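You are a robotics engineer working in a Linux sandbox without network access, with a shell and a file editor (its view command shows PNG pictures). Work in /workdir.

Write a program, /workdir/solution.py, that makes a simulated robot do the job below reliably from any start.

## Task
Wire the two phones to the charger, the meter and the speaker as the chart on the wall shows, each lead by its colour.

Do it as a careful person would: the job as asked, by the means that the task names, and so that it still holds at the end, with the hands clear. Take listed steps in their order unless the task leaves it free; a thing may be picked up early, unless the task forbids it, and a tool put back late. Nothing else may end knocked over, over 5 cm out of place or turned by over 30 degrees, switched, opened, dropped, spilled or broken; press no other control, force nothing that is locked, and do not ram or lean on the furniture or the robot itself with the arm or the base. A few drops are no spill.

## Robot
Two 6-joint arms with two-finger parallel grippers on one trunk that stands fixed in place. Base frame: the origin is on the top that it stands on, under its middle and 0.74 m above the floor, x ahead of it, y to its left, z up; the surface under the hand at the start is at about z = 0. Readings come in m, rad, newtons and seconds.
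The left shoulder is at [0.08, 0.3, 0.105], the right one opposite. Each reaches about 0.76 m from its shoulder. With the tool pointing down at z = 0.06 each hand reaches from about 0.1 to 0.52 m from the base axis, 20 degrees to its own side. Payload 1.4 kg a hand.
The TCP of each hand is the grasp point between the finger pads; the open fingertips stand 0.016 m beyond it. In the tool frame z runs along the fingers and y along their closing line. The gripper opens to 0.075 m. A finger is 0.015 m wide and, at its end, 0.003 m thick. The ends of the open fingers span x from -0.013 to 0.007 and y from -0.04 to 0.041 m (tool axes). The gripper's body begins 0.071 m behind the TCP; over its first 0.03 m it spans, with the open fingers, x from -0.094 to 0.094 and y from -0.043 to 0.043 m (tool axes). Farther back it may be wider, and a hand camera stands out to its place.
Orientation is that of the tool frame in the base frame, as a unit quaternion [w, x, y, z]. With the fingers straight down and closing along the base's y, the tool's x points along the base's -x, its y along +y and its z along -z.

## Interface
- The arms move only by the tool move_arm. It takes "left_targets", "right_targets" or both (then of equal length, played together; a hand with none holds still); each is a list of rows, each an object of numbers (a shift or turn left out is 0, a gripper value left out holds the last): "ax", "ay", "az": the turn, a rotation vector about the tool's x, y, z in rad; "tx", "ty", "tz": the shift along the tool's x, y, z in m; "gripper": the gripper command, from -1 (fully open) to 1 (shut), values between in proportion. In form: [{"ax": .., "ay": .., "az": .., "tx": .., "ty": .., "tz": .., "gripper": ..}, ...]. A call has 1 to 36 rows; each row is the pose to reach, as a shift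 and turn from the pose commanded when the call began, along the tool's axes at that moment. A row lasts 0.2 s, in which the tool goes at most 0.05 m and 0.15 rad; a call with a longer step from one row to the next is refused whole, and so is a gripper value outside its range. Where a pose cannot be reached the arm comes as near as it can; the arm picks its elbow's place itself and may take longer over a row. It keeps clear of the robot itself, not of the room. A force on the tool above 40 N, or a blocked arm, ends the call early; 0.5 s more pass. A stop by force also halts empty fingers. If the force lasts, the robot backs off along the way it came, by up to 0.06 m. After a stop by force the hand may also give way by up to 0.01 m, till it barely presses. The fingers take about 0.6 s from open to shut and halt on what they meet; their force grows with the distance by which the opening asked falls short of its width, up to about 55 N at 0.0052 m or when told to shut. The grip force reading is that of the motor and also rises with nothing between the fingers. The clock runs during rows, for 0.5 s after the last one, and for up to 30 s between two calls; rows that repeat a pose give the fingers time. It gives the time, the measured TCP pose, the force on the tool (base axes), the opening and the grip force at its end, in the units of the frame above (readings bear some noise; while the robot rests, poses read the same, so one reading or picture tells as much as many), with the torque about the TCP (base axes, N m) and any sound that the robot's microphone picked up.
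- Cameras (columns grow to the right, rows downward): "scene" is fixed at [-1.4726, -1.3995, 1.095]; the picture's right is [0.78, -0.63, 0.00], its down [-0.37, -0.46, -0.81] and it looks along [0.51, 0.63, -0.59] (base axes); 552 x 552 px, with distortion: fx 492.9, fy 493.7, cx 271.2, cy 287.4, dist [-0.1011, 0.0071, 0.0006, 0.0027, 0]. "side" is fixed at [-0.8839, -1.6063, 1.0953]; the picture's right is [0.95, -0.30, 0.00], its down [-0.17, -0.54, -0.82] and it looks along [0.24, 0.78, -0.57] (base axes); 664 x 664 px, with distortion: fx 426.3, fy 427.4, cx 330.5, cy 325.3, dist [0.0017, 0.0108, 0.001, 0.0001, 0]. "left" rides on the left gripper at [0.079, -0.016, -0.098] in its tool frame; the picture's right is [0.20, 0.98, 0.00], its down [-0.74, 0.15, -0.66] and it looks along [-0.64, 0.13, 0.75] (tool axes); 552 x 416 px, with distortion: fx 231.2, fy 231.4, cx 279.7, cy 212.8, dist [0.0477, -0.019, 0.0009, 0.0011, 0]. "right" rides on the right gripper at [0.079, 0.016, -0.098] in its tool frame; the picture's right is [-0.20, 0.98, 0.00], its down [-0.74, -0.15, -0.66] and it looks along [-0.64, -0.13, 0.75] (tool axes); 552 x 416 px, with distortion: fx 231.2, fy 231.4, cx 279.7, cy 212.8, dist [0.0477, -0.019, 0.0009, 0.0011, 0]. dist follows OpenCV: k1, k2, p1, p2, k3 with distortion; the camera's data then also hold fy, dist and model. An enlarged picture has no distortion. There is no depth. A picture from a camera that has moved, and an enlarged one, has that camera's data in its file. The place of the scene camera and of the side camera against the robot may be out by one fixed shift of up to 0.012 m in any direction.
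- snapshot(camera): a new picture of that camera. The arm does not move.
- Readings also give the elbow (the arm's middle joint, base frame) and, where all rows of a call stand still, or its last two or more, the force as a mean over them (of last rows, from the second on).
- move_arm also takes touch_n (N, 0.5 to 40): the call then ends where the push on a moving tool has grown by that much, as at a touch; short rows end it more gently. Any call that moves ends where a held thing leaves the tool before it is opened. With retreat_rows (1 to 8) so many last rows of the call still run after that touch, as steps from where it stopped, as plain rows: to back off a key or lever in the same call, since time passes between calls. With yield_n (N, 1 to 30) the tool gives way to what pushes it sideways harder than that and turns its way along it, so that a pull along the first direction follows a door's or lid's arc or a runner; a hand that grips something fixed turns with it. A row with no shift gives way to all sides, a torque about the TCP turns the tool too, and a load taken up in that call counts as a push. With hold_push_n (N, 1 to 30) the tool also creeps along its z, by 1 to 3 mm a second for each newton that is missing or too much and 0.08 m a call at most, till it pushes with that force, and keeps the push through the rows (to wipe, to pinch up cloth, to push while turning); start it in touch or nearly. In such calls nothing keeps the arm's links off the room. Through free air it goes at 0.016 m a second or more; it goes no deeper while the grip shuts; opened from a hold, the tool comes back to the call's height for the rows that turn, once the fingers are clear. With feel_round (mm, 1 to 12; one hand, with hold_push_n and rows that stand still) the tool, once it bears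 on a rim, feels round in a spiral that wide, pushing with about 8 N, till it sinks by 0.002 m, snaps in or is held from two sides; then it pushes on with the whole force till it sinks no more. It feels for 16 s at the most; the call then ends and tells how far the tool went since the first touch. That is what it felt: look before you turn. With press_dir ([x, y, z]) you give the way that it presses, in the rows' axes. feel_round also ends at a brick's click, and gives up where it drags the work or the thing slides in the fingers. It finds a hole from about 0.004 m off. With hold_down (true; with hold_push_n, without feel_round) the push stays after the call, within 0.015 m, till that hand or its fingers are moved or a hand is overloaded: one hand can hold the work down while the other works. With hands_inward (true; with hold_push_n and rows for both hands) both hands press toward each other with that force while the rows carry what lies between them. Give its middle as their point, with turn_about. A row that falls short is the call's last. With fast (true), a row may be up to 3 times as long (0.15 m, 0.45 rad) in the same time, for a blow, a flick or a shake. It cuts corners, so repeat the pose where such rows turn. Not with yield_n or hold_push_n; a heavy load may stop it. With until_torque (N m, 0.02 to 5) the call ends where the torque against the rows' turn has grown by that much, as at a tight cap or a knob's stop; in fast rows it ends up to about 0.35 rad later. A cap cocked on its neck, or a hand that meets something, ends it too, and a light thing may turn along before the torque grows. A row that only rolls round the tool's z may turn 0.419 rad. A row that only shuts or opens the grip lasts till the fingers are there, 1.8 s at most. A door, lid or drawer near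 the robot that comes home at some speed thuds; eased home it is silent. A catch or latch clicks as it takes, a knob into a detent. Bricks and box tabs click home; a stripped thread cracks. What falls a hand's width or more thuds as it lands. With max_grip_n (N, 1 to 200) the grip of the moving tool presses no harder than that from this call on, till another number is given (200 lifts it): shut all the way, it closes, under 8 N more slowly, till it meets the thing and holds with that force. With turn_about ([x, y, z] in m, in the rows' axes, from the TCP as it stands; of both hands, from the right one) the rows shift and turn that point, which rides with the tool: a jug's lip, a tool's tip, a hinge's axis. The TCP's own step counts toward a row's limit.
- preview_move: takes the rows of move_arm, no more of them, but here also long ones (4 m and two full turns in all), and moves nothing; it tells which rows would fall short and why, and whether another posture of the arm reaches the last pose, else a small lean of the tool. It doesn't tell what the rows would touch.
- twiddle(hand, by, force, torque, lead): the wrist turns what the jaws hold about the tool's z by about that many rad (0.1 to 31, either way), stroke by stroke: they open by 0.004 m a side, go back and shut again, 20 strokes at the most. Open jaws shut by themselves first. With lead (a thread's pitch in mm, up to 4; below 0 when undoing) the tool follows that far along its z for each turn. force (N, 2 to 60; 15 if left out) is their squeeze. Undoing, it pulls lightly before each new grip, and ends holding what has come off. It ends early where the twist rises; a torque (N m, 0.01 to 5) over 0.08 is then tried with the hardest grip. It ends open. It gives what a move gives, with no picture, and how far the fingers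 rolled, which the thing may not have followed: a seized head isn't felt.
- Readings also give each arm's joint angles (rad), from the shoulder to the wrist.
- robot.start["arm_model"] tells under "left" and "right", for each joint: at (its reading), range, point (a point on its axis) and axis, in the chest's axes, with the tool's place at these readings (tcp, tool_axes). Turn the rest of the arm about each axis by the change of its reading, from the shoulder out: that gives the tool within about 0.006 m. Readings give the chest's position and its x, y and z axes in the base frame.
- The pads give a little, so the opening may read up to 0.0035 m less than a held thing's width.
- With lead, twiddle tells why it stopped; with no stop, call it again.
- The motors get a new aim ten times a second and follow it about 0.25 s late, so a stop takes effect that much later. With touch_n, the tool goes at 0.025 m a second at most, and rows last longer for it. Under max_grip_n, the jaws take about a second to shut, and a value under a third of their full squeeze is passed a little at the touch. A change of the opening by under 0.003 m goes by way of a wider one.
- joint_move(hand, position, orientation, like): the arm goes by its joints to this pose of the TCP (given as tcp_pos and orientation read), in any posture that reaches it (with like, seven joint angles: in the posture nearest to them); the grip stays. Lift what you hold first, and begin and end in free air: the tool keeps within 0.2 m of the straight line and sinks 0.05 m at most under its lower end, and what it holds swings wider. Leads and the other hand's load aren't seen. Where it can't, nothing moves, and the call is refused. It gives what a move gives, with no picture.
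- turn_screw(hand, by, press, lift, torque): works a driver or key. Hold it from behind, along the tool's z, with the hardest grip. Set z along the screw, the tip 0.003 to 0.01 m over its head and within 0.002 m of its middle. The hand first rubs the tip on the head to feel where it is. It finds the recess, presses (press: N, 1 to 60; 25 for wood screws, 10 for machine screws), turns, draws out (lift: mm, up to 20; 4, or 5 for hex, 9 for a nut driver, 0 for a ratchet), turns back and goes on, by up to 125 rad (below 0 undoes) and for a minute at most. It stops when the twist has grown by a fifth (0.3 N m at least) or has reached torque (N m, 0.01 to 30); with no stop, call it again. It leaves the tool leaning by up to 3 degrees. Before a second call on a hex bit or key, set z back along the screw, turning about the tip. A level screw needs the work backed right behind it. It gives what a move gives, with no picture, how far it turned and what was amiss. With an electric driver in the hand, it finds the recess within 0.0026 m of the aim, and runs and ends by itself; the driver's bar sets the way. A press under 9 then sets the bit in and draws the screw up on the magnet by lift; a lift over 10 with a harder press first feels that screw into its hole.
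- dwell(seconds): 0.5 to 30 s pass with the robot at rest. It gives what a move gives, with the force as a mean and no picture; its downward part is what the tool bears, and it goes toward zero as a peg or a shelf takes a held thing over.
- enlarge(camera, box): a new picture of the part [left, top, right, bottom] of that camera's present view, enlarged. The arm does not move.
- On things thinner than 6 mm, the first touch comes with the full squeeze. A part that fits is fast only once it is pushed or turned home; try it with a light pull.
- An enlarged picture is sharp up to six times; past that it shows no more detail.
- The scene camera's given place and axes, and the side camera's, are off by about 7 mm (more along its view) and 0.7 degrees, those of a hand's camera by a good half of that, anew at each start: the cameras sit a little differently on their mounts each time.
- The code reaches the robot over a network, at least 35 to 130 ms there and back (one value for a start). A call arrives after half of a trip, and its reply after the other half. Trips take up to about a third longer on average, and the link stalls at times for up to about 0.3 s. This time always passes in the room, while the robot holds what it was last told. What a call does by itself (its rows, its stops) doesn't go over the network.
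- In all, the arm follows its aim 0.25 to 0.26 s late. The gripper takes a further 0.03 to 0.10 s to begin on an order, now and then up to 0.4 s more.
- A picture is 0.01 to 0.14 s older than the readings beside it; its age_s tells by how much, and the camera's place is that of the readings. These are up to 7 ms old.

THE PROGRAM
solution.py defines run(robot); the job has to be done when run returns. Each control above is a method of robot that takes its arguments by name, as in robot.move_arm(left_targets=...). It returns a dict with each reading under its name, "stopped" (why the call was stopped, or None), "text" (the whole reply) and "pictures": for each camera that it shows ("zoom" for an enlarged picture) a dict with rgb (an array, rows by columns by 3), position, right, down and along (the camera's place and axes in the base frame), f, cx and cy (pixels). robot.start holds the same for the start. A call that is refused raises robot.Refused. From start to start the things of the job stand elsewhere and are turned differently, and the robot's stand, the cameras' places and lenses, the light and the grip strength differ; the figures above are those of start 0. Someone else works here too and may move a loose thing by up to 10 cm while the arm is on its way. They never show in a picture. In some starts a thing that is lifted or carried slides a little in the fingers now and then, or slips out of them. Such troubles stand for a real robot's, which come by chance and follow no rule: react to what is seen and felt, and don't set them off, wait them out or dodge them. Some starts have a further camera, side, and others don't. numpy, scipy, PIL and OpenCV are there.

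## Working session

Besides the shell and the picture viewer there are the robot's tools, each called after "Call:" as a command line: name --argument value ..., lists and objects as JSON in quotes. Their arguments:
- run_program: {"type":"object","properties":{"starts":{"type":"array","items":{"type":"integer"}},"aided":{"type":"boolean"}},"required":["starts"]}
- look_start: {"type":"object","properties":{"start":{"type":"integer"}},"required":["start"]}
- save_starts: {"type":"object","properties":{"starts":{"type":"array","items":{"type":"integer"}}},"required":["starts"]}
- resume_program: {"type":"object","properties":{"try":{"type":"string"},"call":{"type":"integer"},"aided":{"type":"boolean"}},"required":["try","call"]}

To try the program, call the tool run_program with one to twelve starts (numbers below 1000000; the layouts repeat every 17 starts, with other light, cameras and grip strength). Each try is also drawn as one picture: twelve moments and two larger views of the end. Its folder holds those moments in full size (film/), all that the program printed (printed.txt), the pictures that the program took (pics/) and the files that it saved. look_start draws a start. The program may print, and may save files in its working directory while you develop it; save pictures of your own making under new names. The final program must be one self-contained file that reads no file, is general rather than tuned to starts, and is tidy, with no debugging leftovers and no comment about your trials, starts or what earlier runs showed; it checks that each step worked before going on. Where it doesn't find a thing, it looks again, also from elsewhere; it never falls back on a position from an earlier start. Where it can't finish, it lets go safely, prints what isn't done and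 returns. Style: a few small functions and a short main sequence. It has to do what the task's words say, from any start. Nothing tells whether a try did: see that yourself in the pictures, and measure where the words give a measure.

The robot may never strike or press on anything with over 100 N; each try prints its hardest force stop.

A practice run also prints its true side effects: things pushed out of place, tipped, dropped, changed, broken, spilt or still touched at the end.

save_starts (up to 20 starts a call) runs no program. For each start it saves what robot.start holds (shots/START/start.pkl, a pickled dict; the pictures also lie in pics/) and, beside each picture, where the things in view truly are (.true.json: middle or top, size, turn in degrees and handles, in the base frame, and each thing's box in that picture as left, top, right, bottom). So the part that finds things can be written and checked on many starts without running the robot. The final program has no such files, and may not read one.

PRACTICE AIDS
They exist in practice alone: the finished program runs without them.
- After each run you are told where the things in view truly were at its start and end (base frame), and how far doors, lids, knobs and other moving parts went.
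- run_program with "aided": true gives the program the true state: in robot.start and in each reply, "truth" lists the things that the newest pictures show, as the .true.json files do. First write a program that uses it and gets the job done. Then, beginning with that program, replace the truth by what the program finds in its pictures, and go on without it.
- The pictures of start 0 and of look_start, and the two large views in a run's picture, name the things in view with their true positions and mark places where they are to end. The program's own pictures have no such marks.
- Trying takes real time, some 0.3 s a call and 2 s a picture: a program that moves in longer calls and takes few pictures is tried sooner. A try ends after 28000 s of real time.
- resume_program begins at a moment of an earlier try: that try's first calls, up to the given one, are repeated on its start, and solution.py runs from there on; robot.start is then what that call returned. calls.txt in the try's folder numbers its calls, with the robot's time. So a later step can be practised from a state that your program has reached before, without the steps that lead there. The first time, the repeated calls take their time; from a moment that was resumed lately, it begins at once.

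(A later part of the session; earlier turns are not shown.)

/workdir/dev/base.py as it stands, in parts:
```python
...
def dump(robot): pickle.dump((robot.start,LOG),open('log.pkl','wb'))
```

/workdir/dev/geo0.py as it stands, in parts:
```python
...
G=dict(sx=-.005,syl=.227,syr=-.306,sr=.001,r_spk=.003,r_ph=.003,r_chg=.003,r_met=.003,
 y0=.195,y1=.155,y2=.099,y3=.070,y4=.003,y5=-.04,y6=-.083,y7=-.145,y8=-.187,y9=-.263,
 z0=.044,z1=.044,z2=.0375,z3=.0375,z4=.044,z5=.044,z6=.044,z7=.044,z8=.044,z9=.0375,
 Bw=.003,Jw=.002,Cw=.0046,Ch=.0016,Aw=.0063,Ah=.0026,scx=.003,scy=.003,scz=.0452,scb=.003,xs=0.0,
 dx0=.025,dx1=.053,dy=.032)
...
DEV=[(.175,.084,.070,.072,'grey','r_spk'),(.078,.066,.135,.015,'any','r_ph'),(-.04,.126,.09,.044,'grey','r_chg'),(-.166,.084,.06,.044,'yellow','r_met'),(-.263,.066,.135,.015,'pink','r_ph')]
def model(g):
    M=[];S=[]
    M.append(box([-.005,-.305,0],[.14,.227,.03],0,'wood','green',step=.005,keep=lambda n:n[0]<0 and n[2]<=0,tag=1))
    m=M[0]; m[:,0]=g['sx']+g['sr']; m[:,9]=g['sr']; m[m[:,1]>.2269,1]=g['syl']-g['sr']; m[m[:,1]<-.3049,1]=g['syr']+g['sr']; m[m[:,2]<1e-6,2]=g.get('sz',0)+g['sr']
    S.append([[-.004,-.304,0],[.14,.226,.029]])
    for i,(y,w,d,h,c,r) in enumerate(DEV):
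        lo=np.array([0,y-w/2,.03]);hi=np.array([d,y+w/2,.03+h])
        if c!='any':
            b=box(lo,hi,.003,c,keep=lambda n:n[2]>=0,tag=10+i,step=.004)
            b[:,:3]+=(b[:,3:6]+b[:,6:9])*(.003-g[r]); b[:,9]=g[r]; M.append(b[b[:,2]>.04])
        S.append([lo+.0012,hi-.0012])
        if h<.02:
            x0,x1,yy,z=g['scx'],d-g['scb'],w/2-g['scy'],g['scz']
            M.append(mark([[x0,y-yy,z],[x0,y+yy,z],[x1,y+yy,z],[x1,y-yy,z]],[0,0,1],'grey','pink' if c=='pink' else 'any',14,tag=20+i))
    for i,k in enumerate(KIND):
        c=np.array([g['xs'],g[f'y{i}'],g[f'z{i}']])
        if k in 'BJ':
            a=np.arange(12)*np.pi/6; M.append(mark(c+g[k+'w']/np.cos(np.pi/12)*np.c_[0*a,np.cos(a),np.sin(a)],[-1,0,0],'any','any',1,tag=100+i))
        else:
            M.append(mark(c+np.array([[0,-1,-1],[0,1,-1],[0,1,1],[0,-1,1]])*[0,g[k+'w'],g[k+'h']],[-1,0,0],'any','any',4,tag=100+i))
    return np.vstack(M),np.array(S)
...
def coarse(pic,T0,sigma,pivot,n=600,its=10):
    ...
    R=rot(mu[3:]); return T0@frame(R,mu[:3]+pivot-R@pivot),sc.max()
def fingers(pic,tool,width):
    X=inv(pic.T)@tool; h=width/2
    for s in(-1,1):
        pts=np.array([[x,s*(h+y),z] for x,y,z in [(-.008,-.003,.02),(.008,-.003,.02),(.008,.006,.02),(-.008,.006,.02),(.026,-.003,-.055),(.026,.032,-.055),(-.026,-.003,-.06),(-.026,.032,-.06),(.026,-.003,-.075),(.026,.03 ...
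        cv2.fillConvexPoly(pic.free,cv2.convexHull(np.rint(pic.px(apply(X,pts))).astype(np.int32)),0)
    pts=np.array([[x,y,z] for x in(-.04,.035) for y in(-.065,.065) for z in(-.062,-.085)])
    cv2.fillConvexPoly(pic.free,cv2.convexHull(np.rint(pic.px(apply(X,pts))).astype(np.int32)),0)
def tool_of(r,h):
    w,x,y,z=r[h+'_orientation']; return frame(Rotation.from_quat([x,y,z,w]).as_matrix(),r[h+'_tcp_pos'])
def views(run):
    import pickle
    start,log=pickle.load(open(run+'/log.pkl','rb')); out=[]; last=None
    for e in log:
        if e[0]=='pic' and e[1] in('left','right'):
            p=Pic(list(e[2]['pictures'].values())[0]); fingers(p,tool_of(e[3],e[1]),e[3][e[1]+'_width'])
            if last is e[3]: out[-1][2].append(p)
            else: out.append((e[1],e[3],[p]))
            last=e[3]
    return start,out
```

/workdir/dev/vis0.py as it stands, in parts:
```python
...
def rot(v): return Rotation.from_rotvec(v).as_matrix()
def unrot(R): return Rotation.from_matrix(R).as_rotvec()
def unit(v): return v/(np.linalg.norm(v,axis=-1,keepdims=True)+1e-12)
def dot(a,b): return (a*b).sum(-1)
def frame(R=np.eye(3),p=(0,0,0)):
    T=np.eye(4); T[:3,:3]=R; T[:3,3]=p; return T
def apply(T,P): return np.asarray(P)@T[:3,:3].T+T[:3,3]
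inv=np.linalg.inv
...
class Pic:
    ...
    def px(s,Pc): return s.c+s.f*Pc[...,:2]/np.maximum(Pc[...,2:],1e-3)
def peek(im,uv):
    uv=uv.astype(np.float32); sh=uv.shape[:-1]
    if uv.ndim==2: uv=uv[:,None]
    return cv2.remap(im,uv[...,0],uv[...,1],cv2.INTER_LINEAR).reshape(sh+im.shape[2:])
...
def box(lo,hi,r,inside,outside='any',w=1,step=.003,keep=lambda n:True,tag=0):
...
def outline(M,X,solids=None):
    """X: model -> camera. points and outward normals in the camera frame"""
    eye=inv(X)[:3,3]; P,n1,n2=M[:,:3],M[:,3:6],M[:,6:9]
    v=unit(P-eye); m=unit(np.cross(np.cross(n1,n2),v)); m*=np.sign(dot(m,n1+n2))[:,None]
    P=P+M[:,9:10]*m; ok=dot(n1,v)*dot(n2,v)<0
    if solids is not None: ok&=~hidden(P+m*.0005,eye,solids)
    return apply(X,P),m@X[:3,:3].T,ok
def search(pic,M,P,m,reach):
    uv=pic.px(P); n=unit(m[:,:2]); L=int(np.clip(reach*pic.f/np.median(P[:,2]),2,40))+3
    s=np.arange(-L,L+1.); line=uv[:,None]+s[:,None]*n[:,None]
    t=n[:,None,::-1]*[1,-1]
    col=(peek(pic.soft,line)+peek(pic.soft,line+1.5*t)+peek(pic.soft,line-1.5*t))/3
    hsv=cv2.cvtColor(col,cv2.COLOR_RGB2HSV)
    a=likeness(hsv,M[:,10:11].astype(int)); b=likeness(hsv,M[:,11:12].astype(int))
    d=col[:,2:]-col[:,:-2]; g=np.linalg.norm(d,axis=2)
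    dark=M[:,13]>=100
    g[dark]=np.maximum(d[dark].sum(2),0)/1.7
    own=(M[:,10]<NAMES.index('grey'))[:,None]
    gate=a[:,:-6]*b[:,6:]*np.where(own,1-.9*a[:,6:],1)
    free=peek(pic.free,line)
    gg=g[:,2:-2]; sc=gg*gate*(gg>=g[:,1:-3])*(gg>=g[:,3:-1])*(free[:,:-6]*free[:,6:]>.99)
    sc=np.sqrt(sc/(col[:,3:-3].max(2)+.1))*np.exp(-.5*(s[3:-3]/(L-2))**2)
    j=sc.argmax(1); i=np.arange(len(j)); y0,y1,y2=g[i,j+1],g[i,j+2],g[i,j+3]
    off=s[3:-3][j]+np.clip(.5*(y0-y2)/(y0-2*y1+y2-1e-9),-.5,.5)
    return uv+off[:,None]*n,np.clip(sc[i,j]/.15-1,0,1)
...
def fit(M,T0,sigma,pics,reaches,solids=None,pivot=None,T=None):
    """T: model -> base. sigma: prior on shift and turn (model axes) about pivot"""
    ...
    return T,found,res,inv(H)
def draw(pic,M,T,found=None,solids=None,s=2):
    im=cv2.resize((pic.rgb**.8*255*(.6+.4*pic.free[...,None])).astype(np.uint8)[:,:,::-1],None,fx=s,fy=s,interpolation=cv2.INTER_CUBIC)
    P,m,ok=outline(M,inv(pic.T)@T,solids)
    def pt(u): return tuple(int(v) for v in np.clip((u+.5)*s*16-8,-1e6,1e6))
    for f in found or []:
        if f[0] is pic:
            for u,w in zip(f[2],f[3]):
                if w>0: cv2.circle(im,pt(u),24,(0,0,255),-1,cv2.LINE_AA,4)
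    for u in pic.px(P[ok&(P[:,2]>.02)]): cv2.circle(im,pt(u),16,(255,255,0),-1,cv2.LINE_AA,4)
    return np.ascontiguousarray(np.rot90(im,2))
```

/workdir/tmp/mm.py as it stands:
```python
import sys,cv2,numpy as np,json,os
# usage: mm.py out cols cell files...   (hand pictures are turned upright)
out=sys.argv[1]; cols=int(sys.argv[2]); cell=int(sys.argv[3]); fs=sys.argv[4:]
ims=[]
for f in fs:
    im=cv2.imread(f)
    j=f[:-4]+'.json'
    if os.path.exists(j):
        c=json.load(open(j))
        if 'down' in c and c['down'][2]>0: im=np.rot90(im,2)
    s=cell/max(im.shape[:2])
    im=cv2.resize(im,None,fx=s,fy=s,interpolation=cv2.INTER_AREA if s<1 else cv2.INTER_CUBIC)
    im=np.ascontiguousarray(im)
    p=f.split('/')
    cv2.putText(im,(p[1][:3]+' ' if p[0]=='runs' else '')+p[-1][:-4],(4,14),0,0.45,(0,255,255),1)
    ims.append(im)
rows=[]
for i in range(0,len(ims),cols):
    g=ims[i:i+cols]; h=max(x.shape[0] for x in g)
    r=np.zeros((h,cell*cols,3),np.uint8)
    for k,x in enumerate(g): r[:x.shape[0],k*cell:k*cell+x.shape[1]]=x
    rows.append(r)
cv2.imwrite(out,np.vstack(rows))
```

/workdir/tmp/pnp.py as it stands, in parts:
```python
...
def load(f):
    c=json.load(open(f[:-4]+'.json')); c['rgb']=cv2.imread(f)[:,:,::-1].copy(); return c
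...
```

Call:
run_program --starts '[0,6]' --aided true

```text
start 0: the program ran to its end; ended at 151 s after 228 calls; force stops 0; side effects: none; picture: runs/007_start0/film.png
truly, at the start (base frame, m): black lead middle [0.278, 0.228, 0.002]; black plug middle [0.386, 0.232, 0.005], turned -102.0 degrees; black plug middle [0.374, 0.179, 0.005], turned -102.0 degrees; orange lead middle [0.263, 0.038, 0.002]; orange plug middle [0.35, 0.099, 0.005], turned -70.0 degrees; red lead middle [0.308, -0.079, 0.003]; red plug middle [0.413, -0.07, 0.006], turned -72.0 degrees; purple lead middle [0.187, -0.07, 0.002]; blue lead middle [0.271, -0.258, 0.002]; blue plug middle [0.375, -0.25, 0.004], turned -101.0 degrees; blue plug middle [0.367, -0.303, 0.005], turned -101.0 degrees; pink phone middle [0.531, -0.263, 0.038], turned -90.0 degrees; test speaker middle [0.499, 0.175, 0.066], turned -90.0 degrees; red swivel cap middle [0.308, -0.38, 0.007], turned -90.0 degrees; charge meter middle [0.494, -0.166, 0.052], turned -90.0 degrees; guide disc middle [0.46, -0.435, 0.009], turned -90.0 degrees
truly, at the end (base frame, m): black lead middle [0.278, 0.228, 0.002]; black plug middle [0.386, 0.232, 0.005], turned -102.0 degrees; black plug middle [0.374, 0.179, 0.005], turned -102.0 degrees; orange lead middle [0.263, 0.038, 0.002]; orange plug middle [0.35, 0.099, 0.005], turned -70.0 degrees; red lead middle [0.308, -0.079, 0.003]; red plug middle [0.413, -0.07, 0.006], turned -72.0 degrees; purple lead middle [0.187, -0.07, 0.002]; blue lead middle [0.271, -0.258, 0.002]; blue plug middle [0.375, -0.25, 0.004], turned -101.0 degrees; blue plug middle [0.367, -0.303, 0.005], turned -101.0 degrees; red swivel cap middle [0.308, -0.38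, 0.007], turned -90.0 degrees; yellow swivel cap middle [0.26, -0.38, 0.007], turned -90.0 degrees; purple swivel cap middle [0.308, -0.428, 0.007], turned -90.0 degrees; blue swivel cap middle [0.26, -0.428, 0.007], turned -90.0 degrees; green swivel cap middle [0.308, -0.476, 0.007], turned -90.0 degrees

start 6: the program ran to its end; ended at 168 s after 228 calls; force stops 0; side effects: none; picture: runs/007_start6/film.png
truly, at the start (base frame, m): black lead middle [0.234, 0.336, 0.002]; black plug middle [0.34, 0.361, 0.005], turned -91.0 degrees; black plug middle [0.339, 0.307, 0.005], turned -91.0 degrees; orange lead middle [0.197, 0.113, 0.002]; orange plug middle [0.274, 0.186, 0.005], turned -61.0 degrees; orange plug middle [0.298, 0.138, 0.004], turned -61.0 degrees; red lead middle [0.199, 0.014, 0.002]; red plug middle [0.275, 0.088, 0.006], turned -61.0 degrees; red plug middle [0.302, 0.041, 0.006], turned -61.0 degrees; purple lead middle [0.228, -0.091, 0.002]; purple plug middle [0.32, -0.04, 0.005], turned -75.0 degrees; purple plug middle [0.332, -0.092, 0.004], turned -75.0 degrees; blue lead middle [0.244, -0.206, 0.002]; blue plug middle [0.322, -0.136, 0.004], turned -63.0 degrees; blue plug middle [0.347, -0.184, 0.005], turned -63.0 degrees; test speaker middle [0.449, 0.275, 0.066], turned -90.0 degrees
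truly, at the end (base frame, m): black lead middle [0.234, 0.336, 0.002]; black plug middle [0.34, 0.361, 0.005], turned -91.0 degrees; black plug middle [0.339, 0.307, 0.005], turned -91.0 degrees; orange lead middle [0.197, 0.113, 0.002]; orange plug middle [0.274, 0.186, 0.005], turned -61.0 degrees; orange plug middle [0.298, 0.138, 0.004], turned -61.0 degrees; red lead middle [0.199, 0.014, 0.002]; red plug middle [0.275, 0.088, 0.006], turned -61.0 degrees; red plug middle [0.302, 0.041, 0.006], turned -61.0 degrees; purple lead middle [0.228, -0.091, 0.002]; purple plug middle [0.32, -0.04, 0.005], turned -75.0 degrees; purple plug middle [0.332, -0.092, 0.004], turned -75.0 degrees; blue lead middle [0.244, -0.206, 0.002]; blue plug middle [0.322, -0.136, 0.004], turned -63.0 degrees; blue plug middle [0.347, -0.184, 0.005], turned -63.0 degrees; lock knob middle [0.315, -0.38, 0.009], turned -90.0 degrees
```

```bash
cd /workdir; d=runs/007_start0; python3 tmp/mm.py tmp/a.png 4 350 $(ls $d/pics/*.png | grep -v 000_ | sed -n '1,4p;56,59p')
```

```text
(no output)
```

View /workdir/tmp/a.png

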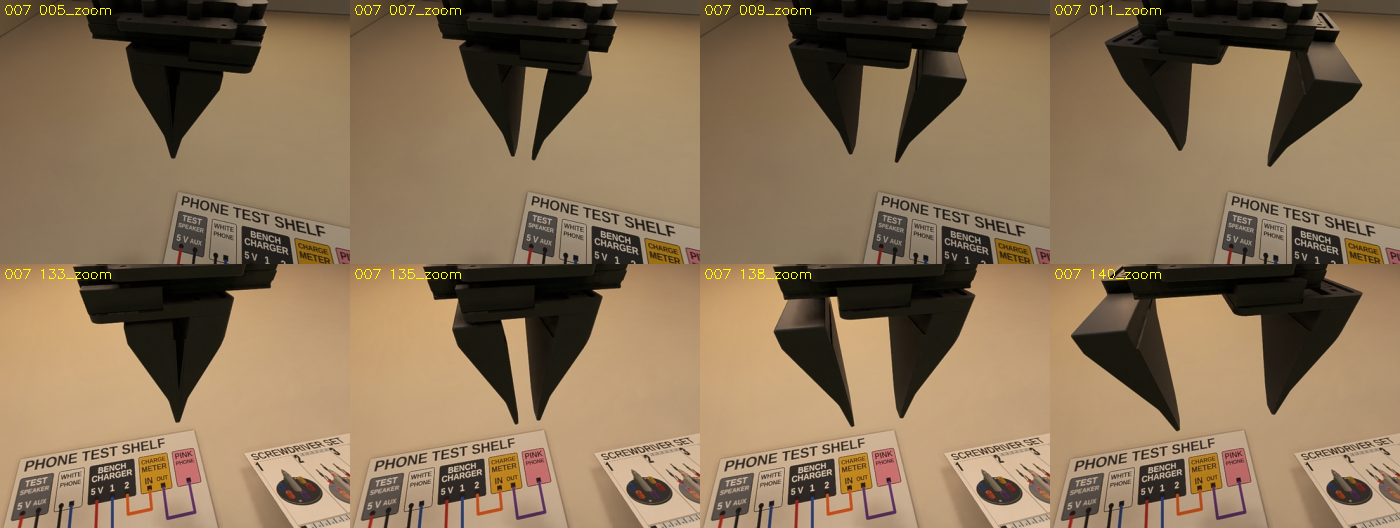

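```bash
cd /workdir; cat > dev/t2.py <<'E'
from geo0 import *
from scipy.optimize import least_squares
D=[]
for run in ('runs/007_start0','runs/007_start6'):
    st,V=views(run)
    for h in('left','right'):
        vs=[v for v in V if v[0]==h][:4]; cam=[]
        for _,r,(p,) in vs:
            g=p.rgb.max(2); bg=cv2.dilate(cv2.GaussianBlur(g,(0,0),1),np.ones((9,9))); 
            m=(g<.27).astype(np.uint8); n,lab=cv2.connectedComponents(m); m=(lab==lab[-5,276]).astype(np.uint8)
            near=cv2.dilate(m,np.ones((7,7)))>0
            lo=cv2.erode(cv2.GaussianBlur(g,(0,0),1),np.ones((9,9)))
            m2=((g<(bg+lo)/2)&near|(cv2.erode(m,np.ones((5,5)))>0)).astype(np.float32)
            big=(cv2.resize(cv2.GaussianBlur(m2,(0,0),.6),None,fx=3,fy=3)>.5).astype(np.uint8)
            c=max(cv2.findContours(big,cv2.RETR_EXTERNAL,cv2.CHAIN_APPROX_NONE)[0],key=len)[:,0]/3-1/3
            tip=c[:,1].min(); c=c[c[:,1]<tip+125][::9]
            cam.append((p,inv(p.T)@tool_of(r,h),r[h+'_width'],c))
        D.append(cam)
P0=np.array([[.006,0,.016],[.006,.002,.016],[-.006,0,.016],[-.006,.002,.016],[-.02,0,-.06],[.018,0,-.045],[.018,.025,-.045],[-.02,.025,-.06],[.018,0,-.07],[.018,.03,-.07]])
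def shape(x):
    a,b,t,c,d,e,f,g,k=x
    return np.array([[a,0,.016],[a,t,.016],[b,0,.016],[b,t,.016],[c,0,-.06],[d,0,f],[d,e,f],[c,g,-.06],[d,0,-.07],[d,k,-.07]])
x0=[.006,-.006,.002,-.02,.018,.025,-.045,.025,.03]
def polys(p,X,w,P,d):
    X=X@frame(rot(d[3:]),d[:3]); out=[]
    for s in(-1,1):
        u=p.px(apply(X,(P+[0,w/2,0])*[1,s,1])); out.append(u[cv2.convexHull(u.astype(np.float32),returnPoints=False)[:,0]])
    return out
def sd(poly,c):
    e=unit(np.roll(poly,-1,0)-poly); n=e[:,::-1]*[1,-1]; n*=np.sign(dot(n,poly-poly.mean(0)))[:,None]
    return dot(c[:,None]-poly,n).max(1)
def res(x):
    P=shape(x[:9]); o=[]
    for i,cam in enumerate(D):
        d=x[9+6*i:15+6*i]; o.append(d/([.0035]*3+[.005]*3)*2)
        for p,X,w,c in cam: o.append(np.min([sd(q,c) for q in polys(p,X,w,P,d)],0))
    return np.concatenate(o)
s=least_squares(res,np.r_[x0,np.zeros(24)],loss='soft_l1',f_scale=.7,x_scale=.001,diff_step=None,max_nfev=60)
print(np.round(s.x[:9]*1000,1)); print(np.round(s.x[9:].reshape(4,6)*[1000,1000,1000,57,57,57],2)); print(np.median(abs(s.fun)))
ims=[]
for i in (0,1):
  for j in (1,3):
    p,X,w,c=D[i][j]; im=cv2.resize((p.rgb**.5*255).astype(np.uint8),None,fx=2,fy=2)
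    for q in polys(p,X,w,shape(s.x[:9]),s.x[9+6*i:15+6*i]): cv2.polylines(im,[np.rint(q*2+.5).astype(np.int32)],True,(0,255,0))
    ims.append(np.rot90(im[280:720,300:800] if j==1 else im[280:720,100:1000],2))
cv2.imwrite('tmp/a.png',np.vstack([np.hstack(ims[:2]),np.hstack(ims[2:])]))
E
python3 dev/t2.py
```

```text
[  9.8  -9.8  -0.  -28.8  12.4  15.2 -49.3  25.   28.3]
[[-6.39 -1.21 -0.56 -0.06  0.01 -0.  ]
 [-2.67 -0.93 -4.91  0.02  0.01  0.01]
 [-4.34 -2.61  0.67 -0.06  0.01  0.  ]
 [-0.72 -6.16 -3.75  0.02  0.01  0.03]]
1.5901750129818808
```

View /workdir/tmp/a.png

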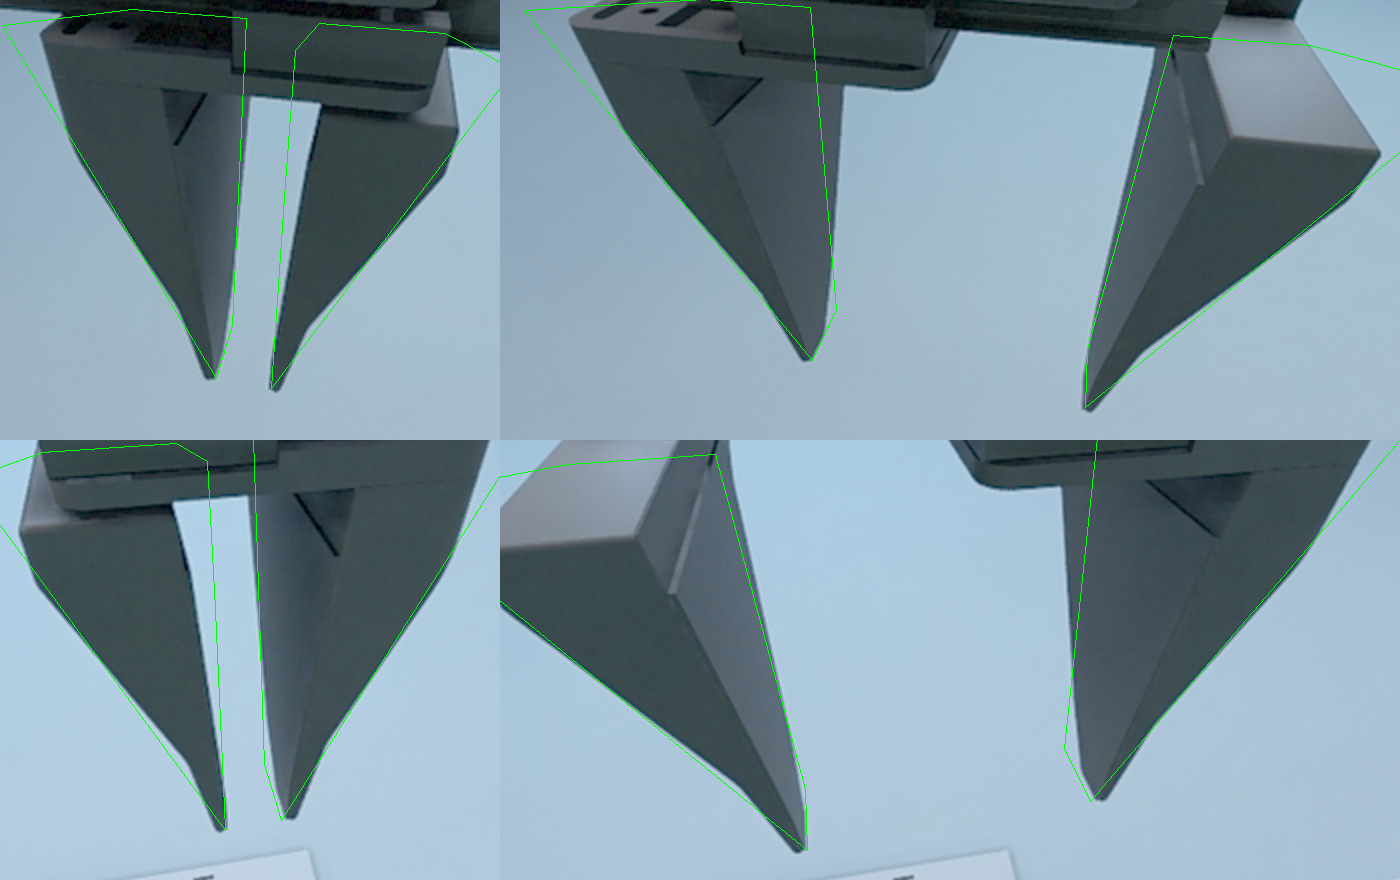

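```bash
cd /workdir; python3 - <<'E'
s=open('dev/t2.py').read()
a=s.index('P0=np'); b=s.index('def sd')
s=s[:a]+'''x0=np.array([[.016,-.005,.005,0,.002],[0.,-.008,.008,0,.005],[-.035,-.015,.016,.001,.022],[-.055,-.02,.02,.002,.027]]).ravel()
N=len(x0)
def shape(x): return np.array([[[a,y,z] for a in(xa,xb) for y in(ya,yb)] for z,xa,xb,ya,yb in x.reshape(-1,5)])
def polys(p,X,w,P,d):
    X=X@frame(rot(d[3:]),d[:3]); out=[]
    for s in(-1,1):
      for k in range(len(P)-1):
        u=p.px(apply(X,(P[k:k+2].reshape(-1,3)+[0,w/2,0])*[1,s,1])); out.append(u[cv2.convexHull(u.astype(np.float32),returnPoints=False)[:,0]])
    return out
'''+s[b:]
s=s.replace('P=shape(x[:9]); o=[]','P=shape(x[:N]); o=[(x[:N]-x0)/.004,[(x[0]-.016)*1e5,x[3]*1e4]]').replace('x[9+6*i:15+6*i]','x[N+6*i:N+6+6*i]').replace('s.x[:9]*1000','s.x[:N].reshape(-1,5)*1000').replace('s.x[9:]','s.x[N:]').replace('s.x[:9]','s.x[:N]').replace('tip+125','tip+112')
open('dev/t2.py','w').write(s)
E
python3 dev/t2.py
```

```text
[[ 16.   -3.    9.5  -0.1   2.3]
 [-11.5 -27.5  10.1   0.9   6.9]
 [-37.7 -44.4  10.6   2.2  17.4]
 [-55.  -20.   10.4   3.2  24.6]]
[[-5.26 -0.77 -0.44 -0.54 -0.04 -0.21]
 [ 0.11 -1.01 -8.22  0.3   0.13  0.33]
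 [-3.   -2.12  0.65 -0.56  0.06  0.01]
 [ 1.52 -6.33 -6.44  0.35 -0.07  0.41]]
0.44875664636276724
```

```bash
cd /workdir; python3 - <<'E'
s=open('dev/geo0.py').read()
a=s.index('def fingers'); b=s.index('def tool_of')
s=s[:a]+'''FINGER=np.array([[[a,y,z] for a in(xa,xb) for y in(ya,yb)] for z,xa,xb,ya,yb in [(.016,-.006,.007,0,.0023),(-.0115,-.028,.0076,.0005,.007),(-.038,-.045,.008,.002,.0175),(-.07,-.03,.01,.003,.032)]])
def fingers(pic,tool,width,margin=.001):
    X=inv(pic.T)@tool; parts=[(FINGER[k:k+2].reshape(-1,3)+[0,width/2,0])*[1,s,1] for s in(-1,1) for k in range(3)]
    parts.append(np.array([[x,y,z] for x in(-.02,.03) for y in(-.045,.045) for z in(-.066,-.09)]))
    for pts in parts:
        cv2.fillConvexPoly(pic.free,cv2.convexHull(np.rint(pic.px(apply(X,pts))).astype(np.int32)),0)
    k=int(margin*pic.f/.12)*2+1; pic.free=cv2.erode(pic.free,np.ones((k,k)))
def mount(pic,tool,width):
    """shift (tool axes) from the read TCP to the fingers as the camera sees them"""
    X=inv(pic.T)@tool; g=pic.soft.max(2); A=[];b=[]
    dark=g<.5*(np.percentile(g,10)+np.median(g))
    for s in(-1,1):
        P=apply(X,[.007,s*(width/2+.0011),.016]); u=pic.px(P); r=int(.016*pic.f/P[2]); x,y=u.astype(int)
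        n,lab=cv2.connectedComponents(dark[y-r:y+2*r,x-r:x+r].astype(np.uint8)); k=np.bincount(lab[-1][lab[-1]>0]).argmax()
        rows,cols=np.nonzero(lab==k); top=rows<=rows.min()+.0006*pic.f/P[2]
        seen=(np.array([cols[top].mean()+x-r,rows.min()+y-r-.5])-pic.c)/pic.f
        Q=np.c_[np.eye(2),-seen]; A.append(Q@X[:3,:3]); b.append(-Q@P)
    return np.linalg.lstsq(np.vstack(A),np.concatenate(b),rcond=None)[0]
'''+s[b:]
s=s.replace("def views(run):","def views(run,MO=None):").replace("; fingers(p,tool_of(e[3],e[1]),e[3][e[1]+'_width'])","\n            if MO: p.T=tool_of(e[3],e[1])@frame(p=-MO[e[1]])@inv(tool_of(e[3],e[1]))@p.T\n            fingers(p,tool_of(e[3],e[1]),e[3][e[1]+'_width'])")
open('dev/geo0.py','w').write(s)
E
cat > dev/t3.py <<'E'
from geo0 import *
import pickle,sys
from scipy.optimize import least_squares
from scipy.sparse import lil_matrix
MO={}
for s in (0,6):
    st,V=views(f'runs/007_start{s}'); MO[s]={}
    for h in('left','right'):
        _,r,(p,)=[v for v in V if v[0]==h][3]; MO[s][h]=mount(p,tool_of(r,h),r[h+'_width']); print(s,h,np.round(MO[s][h]*1000,1))
W=[]
for run,s in (('runs/006_start0',0),('runs/007_start0',0),('runs/007_start6',6)):
    st,V=views(run,MO[s]); T0=frame(p=[.464,0,0] if s==0 else [.414,.1,0])
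    for h in('left','right'):
        vs=[v for v in V if v[0]==h]
        vs=vs[4:19] if '007' in run else [v for v in vs if len(v[2])==2 and v[2][0].f<260 and v[1][h+'_width']>.07]
        for _,r,pics in vs:
            piv=np.array(r[h+'_tcp_pos'])-T0[:3,3]
            T,sc=coarse(pics[0],T0,[.008]*3+[.05]*3,piv); W.append([run,h,r,pics,T0,piv,T])
g=dict(G); keys=[k for k in g if k not in('y9','xs','dx0','dx1','dy','scb')]
for rnd,reaches in enumerate(([.005,.003,.002],[.003,.002],[.002,.0015],[.001,.001],[.001])):
    M,S=model(g); F=[]
    for w in W:
        w[6],found,res,C=fit(M,w[4],[.02]*3+[.1]*3,w[3],reaches,S,w[5],w[6]); F.append(found)
    def f(x):
        gg=dict(g); gg.update(zip(keys,x[:len(keys)])); M,S=model(gg); o=[(x[:len(keys)]-[G[k] for k in keys])/.003]
        for i,(w,found) in enumerate(zip(W,F)):
            d=x[len(keys)+6*i:][:6]; T=w[6]@frame(rot(d[3:]*5),d[:3]); o.append(d/.01)
            for pic,idx,uv,ww in found:
                P,m,_=outline(M[idx],inv(pic.T)@T); o.append(dot(uv-pic.px(P),unit(m[:,:2]))*ww)
        return np.concatenate(o)
    x0=np.r_[[g[k] for k in keys],np.zeros(6*len(W))]; sp=lil_matrix((len(f(x0)),len(x0))); sp[:,:len(keys)]=1; a=len(keys)
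    for i,found in enumerate(F):
        n=6+sum(len(q[1]) for q in found); sp[a:a+n,len(keys)+6*i:len(keys)+6*i+6]=1; a+=n
    s=least_squares(f,x0,loss='cauchy',f_scale=1 if rnd<2 else .5,x_scale=.001,jac_sparsity=sp,max_nfev=12)
    g.update(zip(keys,s.x[:len(keys)]))
    for i,w in enumerate(W): d=s.x[len(keys)+6*i:][:6]; w[6]=w[6]@frame(rot(d[3:]*5),d[:3])
    print(rnd,np.median(abs(s.fun[s.fun!=0])),np.mean(abs(s.fun)>1))
print({k:round(float(g[k])*1000,2) for k in keys})
pickle.dump((g,MO),open('tmp/g.pkl','wb'))
M,S=model(g); ims=[]
for i,w in enumerate(W):
    D=inv(w[4])@w[6]; T,found,res,C=fit(M,w[4],[.02]*3+[.1]*3,w[3],[.001],S,w[5],w[6]); e=np.concatenate(res); ww=np.concatenate([q[3] for q in found])
    print(w[0][5:],w[1],np.round((apply(D,w[5])-w[5])*1000,1),np.round(np.degrees(unrot(D[:3,:3])),1),len(e),round(np.mean((abs(e)<1)*(ww>0)),2))
    if i in(1,4,8,25): ims.append(draw(w[3][0],M,T,found,S)[100:700])
cv2.imwrite('tmp/a.png',cv2.resize(np.vstack([np.hstack(ims[:2]),np.hstack(ims[2:])]),None,fx=.75,fy=.75,interpolation=cv2.INTER_AREA))
E
time python3 dev/t3.py
```

```text
0 left [-2.2 -1.  -1.2]
0 right [ 2.7 -0.7 -8.8]
6 left [ 0.  -2.4 -0.2]
6 right [ 4.7 -5.7 -7.5]
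0 0.22020069263262892 0.08662674650698603
1 0.17267144530759962 0.05077185244587009
2 0.13994254003907625 0.04080096356519121
3 0.133006753408927 0.033401875720948895
4 0.1311186168468338 0.030515960650471793
{'sx': -3.59, 'syl': 227.5, 'syr': -307.17, 'sr': 0.23, 'r_spk': 2.66, 'r_ph': 3.83, 'r_chg': 3.23, 'r_met': 3.7, 'y0': 195.19, 'y1': 155.08, 'y2': 97.0, 'y3': 69.94, 'y4': 1.96, 'y5': -40.09, 'y6': -82.05, 'y7': -146.1, 'y8': -186.16, 'z0': 44.91, 'z1': 44.89, 'z2': 36.38, 'z3': 36.41, 'z4': 44.69, 'z5': 44.67, 'z6': 44.67, 'z7': 44.67, 'z8': 44.68, 'z9': 36.34, 'Bw': 2.68, 'Jw': 1.98, 'Cw': 4.86, 'Ch': 1.79, 'Aw': 6.38, 'Ah': 2.45, 'scx': 3.4, 'scy': 4.07, 'scz': 44.91}
006_start0 left [ 4.2  1.5 -4.8] [0.5 2.  0.1] 261 0.78
006_start0 left [ 3.5  3.3 -2.2] [0.6 2.4 0.1] 400 0.83
006_start0 left [ 3.5  3.5 -1.4] [0.7 2.1 0.1] 462 0.76
006_start0 right [-3.3 11.9 12.2] [ 0.9 -3.6  1.3] 390 0.64
006_start0 right [ 3.9  6.4 13.8] [-0.8  0.3  0.6] 334 0.48
006_start0 right [ 3.5  2.3 11.8] [-3.  -2.2 -0.9] 431 0.36
007_start0 left [2.  4.6 0.2] [ 0.8  2.3 -0.1] 155 0.92
007_start0 left [4.  4.8 1. ] [0.8 2.5 0.1] 221 0.93
007_start0 left [ 3.7  5.3 -0.6] [0.5 2.7 0.1] 193 0.94
007_start0 left [ 3.7  2.8 -1.3] [ 0.5  2.3 -0.1] 302 0.88
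007_start0 left [ 3.9  4.7 -1.6] [0.6 2.5 0. ] 201 0.91
007_start0 left [ 6.6 -1.  -5. ] [1.5 1.5 2. ] 382 0.56
007_start0 left [ 4.1  4.  -1.2] [0.6 2.6 0. ] 240 0.93
007_start0 left [ 3.5  3.2 -2.1] [ 0.3  2.5 -0.1] 229 0.8
007_start0 left [ 5.6  3.1 -1.9] [ 0.7  2.2 -0.1] 358 0.89
007_start0 left [ 6.7  4.2 -1.7] [0.6 2.3 0.2] 407 0.89
007_start0 left [2.7 3.5 0.1] [0.9 2.5 0.2] 148 0.91
007_start0 left [5.1 6.3 1.5] [ 0.8  2.5 -0. ] 314 0.89
007_start0 left [ 5.3  5.3 -1.2] [0.8 2.4 0.4] 298 0.91
007_start0 left [ 4.3  4.6 -0.3] [0.7 2.4 0.2] 284 0.88
007_start0 left [ 3.5  4.5 -0.8] [0.6 2.4 0.1] 248 0.92
007_start0 right [ 1.4  5.5 10.4] [-1.2 -3.8  0.7] 295 0.75
007_start0 right [ 3.4  0.8 12.8] [-1.6 -3.7  0.9] 347 0.78
007_start0 right [-2.3 11.3 11.9] [ 1.1 -3.   1.4] 310 0.82
007_start0 right [0.6 5.3 7.2] [-1.3 -4.1  0.8] 190 0.62
007_start0 right [-1.8 10.9  7.2] [ 1.  -3.3  2. ] 252 0.7
007_start0 right [ 0.6  7.2 11.6] [ 0.2 -3.3  1.2] 269 0.72
007_start0 right [-1.4 11.6 14.1] [ 0.9 -3.4  1.1] 414 0.67
007_start0 right [2.  7.3 8.5] [-0.1 -3.8  1.4] 285 0.78
007_start0 right [10.1  8.   8.5] [-2.5 -2.4 -1.7] 284 0.44
007_start0 right [1.8 4.  9.7] [-1.1 -3.8  0.9] 221 0.71
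007_start0 right [-0.6 10.9 10.6] [ 1.1 -3.2  1.6] 302 0.72
007_start0 right [0.8 6.9 7.8] [-0.  -3.3  1.6] 206 0.64
007_start0 right [ 1.5  6.8 12.2] [-0.4 -4.   0.7] 381 0.71
007_start0 right [-1.4 12.4 11.4] [ 1.2 -3.5  1.3] 415 0.67
007_start0 right [1.7 6.5 7.7] [-0.4 -3.2  1.5] 201 0.77
007_start6 left [-2.3 -3.5  2.3] [-1.1  1.6 -1.6] 188 0.93
007_start6 left [ 0.  -3.2  2.4] [-1.   1.2 -1.4] 216 0.92
007_start6 left [ 0.7 -0.9  1.4] [-0.6  0.9 -1.6] 190 0.88
007_start6 left [ 1.1 -3.2  1.8] [-0.8  0.4 -2. ] 284 0.81
007_start6 left [1.1 0.3 1.2] [-0.6  1.3 -1.3] 224 0.86
007_start6 left [ 2.4 -2.6  4.2] [ 0.2 -0.3 -1.3] 345 0.78
007_start6 left [ 0.2 -2.5  1.2] [-0.7  1.1 -1.6] 269 0.87
007_start6 left [ 2.5  0.4 -0.6] [-0.4  0.  -1.9] 220 0.85
007_start6 left [ 2.1 -2.6  4. ] [-0.4  0.3 -1.7] 361 0.82
007_start6 left [ 2.2 -3.5  3.7] [-0.5  0.3 -1.9] 389 0.89
007_start6 left [-0.2 -2.1  1.8] [-0.8  1.  -1.5] 149 0.92
007_start6 left [-1.9 -3.   3.6] [-1.2  2.2 -1.5] 339 0.82
007_start6 left [ 0.7 -1.6  2.1] [-0.8  1.4 -1.3] 347 0.88
007_start6 left [-0.8 -2.9  2.5] [-0.8  1.6 -1.4] 339 0.83
007_start6 left [ 0.6 -1.8  1.1] [-0.6  0.5 -1.8] 233 0.86
007_start6 right [ 2.8 -0.6 -0.3] [ 1.5  2.6 -1.9] 300 0.75
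007_start6 right [ 3.6 -1.1 -0.2] [ 1.8  3.1 -1.4] 404 0.79
007_start6 right [ 3.6 -2.5 -0.6] [ 1.7  2.4 -1.6] 317 0.7
007_start6 right [ 1.4 -1.3  1.3] [ 1.4  2.6 -2.3] 214 0.62
007_start6 right [ 2.1 -2.2 -0.1] [ 1.2  2.2 -2.3] 293 0.73
007_start6 right [ 4.1 -3.  -0.9] [ 1.8  2.5 -1.8] 309 0.66
007_start6 right [ 3.4 -1.7 -0.2] [ 1.7  2.9 -1.5] 397 0.79
007_start6 right [ 1.  -1.6  0.2] [ 1.3  3.3 -2.1] 341 0.82
007_start6 right [ 2.4 -1.5 -1.1] [ 1.8  2.9 -1.9] 270 0.78
007_start6 right [ 2.  -1.1 -0.1] [ 1.6  2.9 -2.1] 264 0.72
007_start6 right [ 2.8 -2.6  1.2] [ 1.3  2.8 -2. ] 325 0.68
007_start6 right [ 2.3 -2.2 -0.8] [ 1.5  2.5 -2.1] 268 0.63
007_start6 right [ 2.9 -0.1  0.1] [ 1.6  3.  -1.5] 399 0.79
007_start6 right [ 2.8 -2.2  0.7] [ 1.5  3.1 -1.7] 439 0.79
007_start6 right [ 1.4 -1.6 -0.7] [ 1.6  2.8 -1.9] 234 0.72
real	2m29.964s
user	2m32.891s
sys	0m3.681s
```

View /workdir/tmp/a.png

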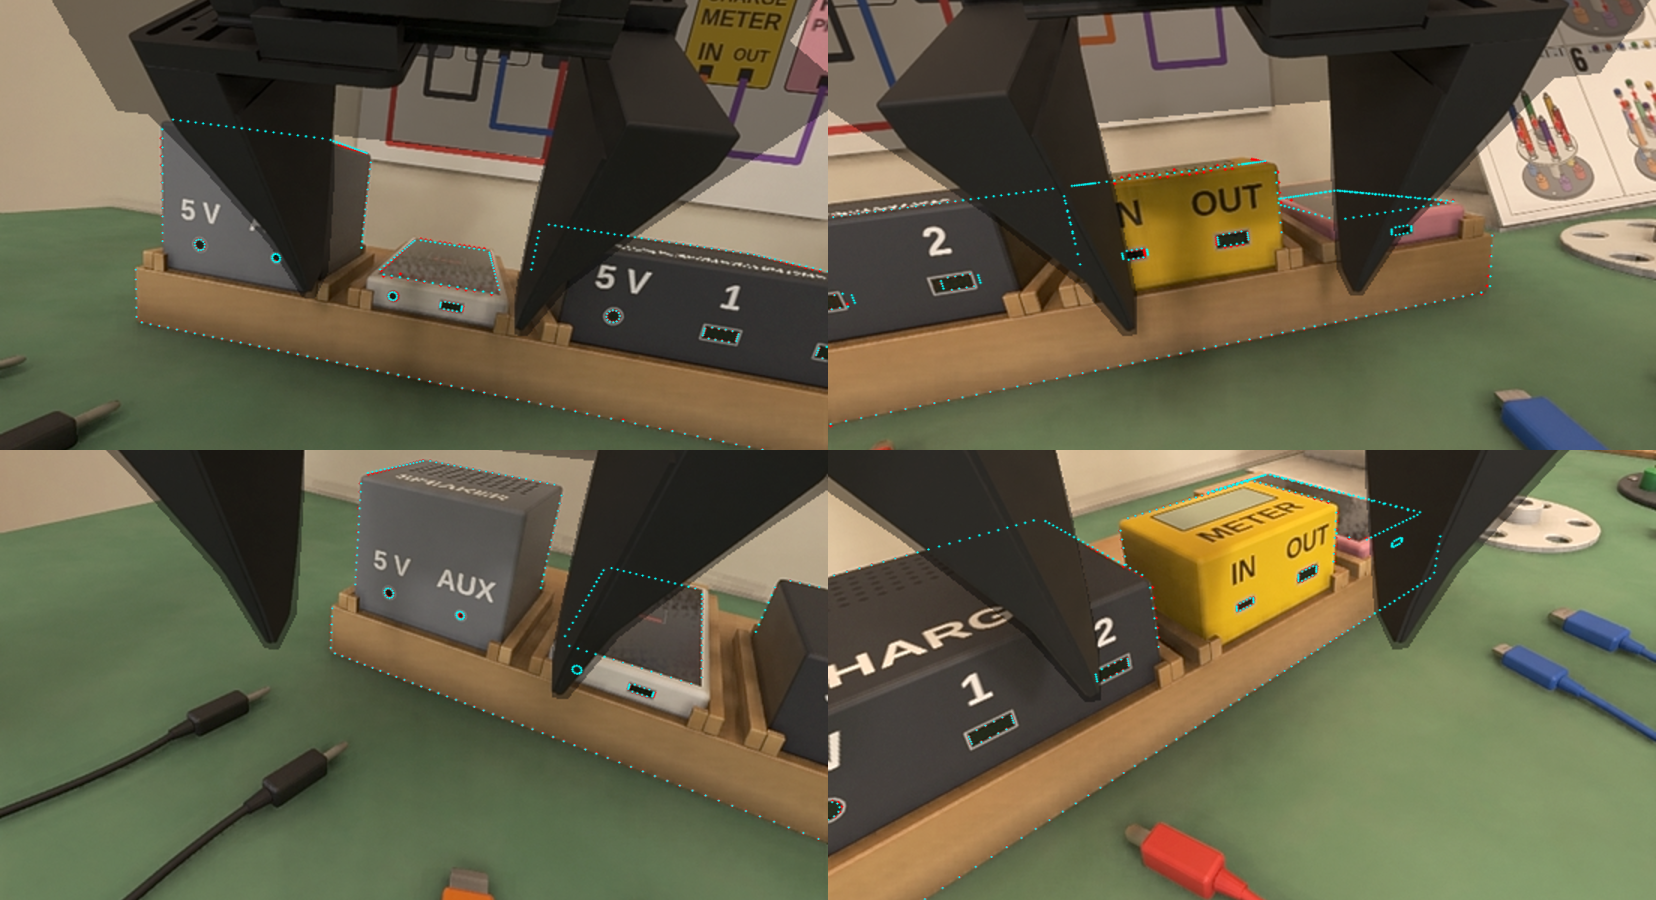

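```bash
cd /workdir; python3 - <<'E'
s=open('dev/vis0.py').read()
a=s.index("    j=sc.argmax(1)"); b=s.index('def draw')
s=s[:a]+'''    j=np.argsort(-sc,1)[:,:3]; i=np.arange(len(j))[:,None]; y0,y1,y2=g[i,j+1],g[i,j+2],g[i,j+3]
    off=s[3:-3][j]+np.clip(.5*(y0-y2)/(y0-2*y1+y2-1e-9),-.5,.5)
    return off,np.clip(sc[i,j]/.2-.7,0,1.5)
def fit(M,T0,sigma,pics,reaches,solids=None,pivot=None,T=None,tries=48):
    """T: model -> base. sigma: prior on shift and turn (model axes) about pivot"""
    T=T0.copy() if T is None else T.copy(); pivot=np.zeros(3) if pivot is None else pivot
    rng=np.random.default_rng(0); L=np.diag(1/np.array(sigma)**2)
    for reach in reaches:
        parts=[]; found=[]
        for pic in pics:
            X=inv(pic.T)@T; P,m,ok=outline(M,X,solids)
            ok&=(P[:,2]>.03)&(peek(pic.free,pic.px(P))>.99)
            if ok.sum()<3: continue
            P,m=P[ok],m[ok]; off,w=search(pic,M[ok],P,m,reach); mm=m@X[:3,:3]; scale=pic.f/P[:,2]
            J=np.c_[mm,np.cross(M[ok,:3]-pivot,mm)]*(scale/np.linalg.norm(m[:,:2],axis=1))[:,None]
            parts.append((off,w,J,scale,M[ok,12])); found.append([pic,np.nonzero(ok)[0],pic.px(P),unit(m[:,:2])])
        off,w,J,scale,worth=map(np.concatenate,zip(*parts))
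        D=inv(T0)@T; e0=np.r_[apply(D,pivot)-pivot,unrot(D[:3,:3])]
        Js=J/(reach*scale[:,None]); n=tries if reach>.001 else 1
        d=rng.multivariate_normal(np.zeros(6),inv(L+Js.T@Js*24/len(J)),n); d[0]=0
        for part in (.4,.3,.2,.15,.1,.1,.07,.07):
            sg=np.maximum(.6,reach*scale*part)
            e=off-(d@J.T)[...,None]; k=w/(1+(e/sg[:,None])**2/2)**2; tot=k.sum(2)+.3
            ww=k/tot[...,None]*(worth*.3/sg**2)[:,None]
            H=(J.T*ww.sum(2)[:,None])@J+L
            d+=np.linalg.solve(H,((ww*e).sum(2)@J-(d+e0)@L)[...,None])[...,0]
        best=np.argmax(np.log(tot)@worth*.3-.5*dot((d+e0)@L,d+e0))
        R=rot(d[best,3:]); T=T@frame(R,d[best,:3]+pivot-R@pivot)
    j=k[best].argmax(1); i=np.arange(len(j)); a=0; res=[]
    for f in found:
        q=slice(a,a+len(f[1])); a+=len(f[1]); f[2]=f[2]+off[i,j][q,None]*f[3]; f[3]=np.minimum(1,w[i,j][q]); res.append(e[best][i,j][q])
    return T,found,res,inv(H[best])
'''+s[b:]
s=s.replace("*np.exp(-.5*(s[3:-3]/(L-2))**2)","")
open('dev/vis0.py','w').write(s)
s=open('dev/geo0.py').read()
s=s.replace("xs=0.0,","xs=0.0,ph=.015,").replace("        lo=np.array([0,y-w/2,.03])","        if h<.02: h=g['ph']\n        lo=np.array([0,y-w/2,.03])").replace("b=box(lo,hi,.003,c,keep=lambda n:n[2]>=0,tag=10+i,step=.004)","b=BOX(y,w,d,max(h,.015) if h>.02 else .015,c,i).copy(); b[b[:,2]>.04,2]+=(h-.015 if h<.02 else 0)").replace("M.append(b[b[:,2]>.04])","M.append(b[BOX(y,w,d,h if h>.02 else .015,c,i)[:,2]>.04])")
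s=s.replace("def model(g):","import functools\n@functools.cache\ndef BOX(y,w,d,h,c,i): return box([0,y-w/2,.03],[d,y+w/2,.03+h],.003,c,keep=lambda n:n[2]>=0,tag=10+i,step=.004)\ndef model(g):")
s=s.replace("'any','any',1,tag=100+i)","'any','any',1,w=2,tag=100+i)").replace("'any','any',4,tag","'any','any',4,w=2,tag")
open('dev/geo0.py','w').write(s)
s=open('dev/t3.py').read()
s=s.replace("g=dict(G);","g=dict(G); g.update(pickle.load(open('tmp/g.pkl','rb'))[0]);").replace("([.005,.003,.002],[.003,.002],[.002,.0015],[.001,.001],[.001])","([.008,.005,.003,.002],[.003,.002,.001],[.001])").replace(",'scb')",")")
s=s.replace("    print(w[0][5:]","    if np.mean((abs(e)<1)*(ww>0))<.75: print(w[0][5:]").replace("if i in(1,4,8,25)","if i in(5,4,29,52)")
open('dev/t3.py','w').write(s)
E
time python3 dev/t3.py | tail -n +5
```

```text
0 0.14521842960693054 0.021730382293762576
1 0.14058775344658062 0.017299471963791804
2 0.13377094333772632 0.017150329427148822
{'sx': -3.44, 'syl': 227.78, 'syr': -307.4, 'sr': 0.34, 'r_spk': 2.82, 'r_ph': 3.8, 'r_chg': 3.4, 'r_met': 3.69, 'y0': 195.1, 'y1': 155.0, 'y2': 96.93, 'y3': 69.96, 'y4': 1.96, 'y5': -40.08, 'y6': -82.06, 'y7': -146.08, 'y8': -186.16, 'z0': 45.14, 'z1': 45.13, 'z2': 36.61, 'z3': 36.62, 'z4': 44.91, 'z5': 44.89, 'z6': 44.89, 'z7': 44.89, 'z8': 44.88, 'z9': 36.54, 'Bw': 2.68, 'Jw': 2.0, 'Cw': 4.85, 'Ch': 1.8, 'Aw': 6.37, 'Ah': 2.46, 'scx': 3.91, 'scy': 4.1, 'scz': 44.85, 'scb': 3.01, 'ph': 14.99}
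006_start0 right [-3.3 12.  11.9] [ 0.9 -3.8  1.3] 391 0.66
006_start0 right [ 1.5  6.9 13.4] [-0.7 -0.9  1.3] 322 0.5
006_start0 right [ 0.8  0.7 10.8] [-2.  -4.1  1. ] 415 0.53
007_start0 right [ 1.2  5.2 10.1] [-1.1 -3.8  0.7] 294 0.74
007_start0 right [0.6 4.8 7.3] [-1.2 -4.   0.9] 190 0.57
007_start0 right [-1.9 11.   6.9] [ 0.9 -3.4  1.9] 253 0.71
007_start0 right [ 0.4  7.2 11.3] [ 0.2 -3.5  1.2] 269 0.72
007_start0 right [-1.6 11.5 13.7] [ 1.  -3.6  1.1] 414 0.69
007_start0 right [15.9  4.4 13.1] [-1.4  2.  -0.2] 287 0.46
007_start0 right [1.9 3.5 9.5] [-1.  -3.8  1.1] 221 0.7
007_start0 right [-0.9 11.   9.9] [ 1.1 -3.4  1.5] 302 0.74
007_start0 right [0.6 6.8 7.6] [-0.  -3.4  1.6] 205 0.64
007_start0 right [ 1.2  6.6 12. ] [-0.4 -4.1  0.7] 379 0.72
007_start0 right [-1.7 12.1 11.2] [ 1.3 -3.6  1.4] 414 0.67
007_start6 right [ 3.2 -2.5 -0.9] [ 1.7  2.2 -1.6] 317 0.71
007_start6 right [ 1.4 -1.6  0.7] [ 1.4  2.5 -2.2] 215 0.63
007_start6 right [ 1.8 -2.3 -0.5] [ 1.2  2.1 -2.2] 294 0.73
007_start6 right [ 3.8 -3.  -1.3] [ 1.8  2.4 -1.8] 309 0.67
007_start6 right [ 1.8 -1.3 -0.5] [ 1.6  2.7 -2. ] 264 0.72
007_start6 right [ 2.4 -2.6  0.6] [ 1.3  2.6 -2. ] 325 0.7
007_start6 right [ 2.1 -2.2 -1.1] [ 1.5  2.4 -2.1] 268 0.63
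real	1m24.806s
user	1m25.409s
sys	0m3.672s
```

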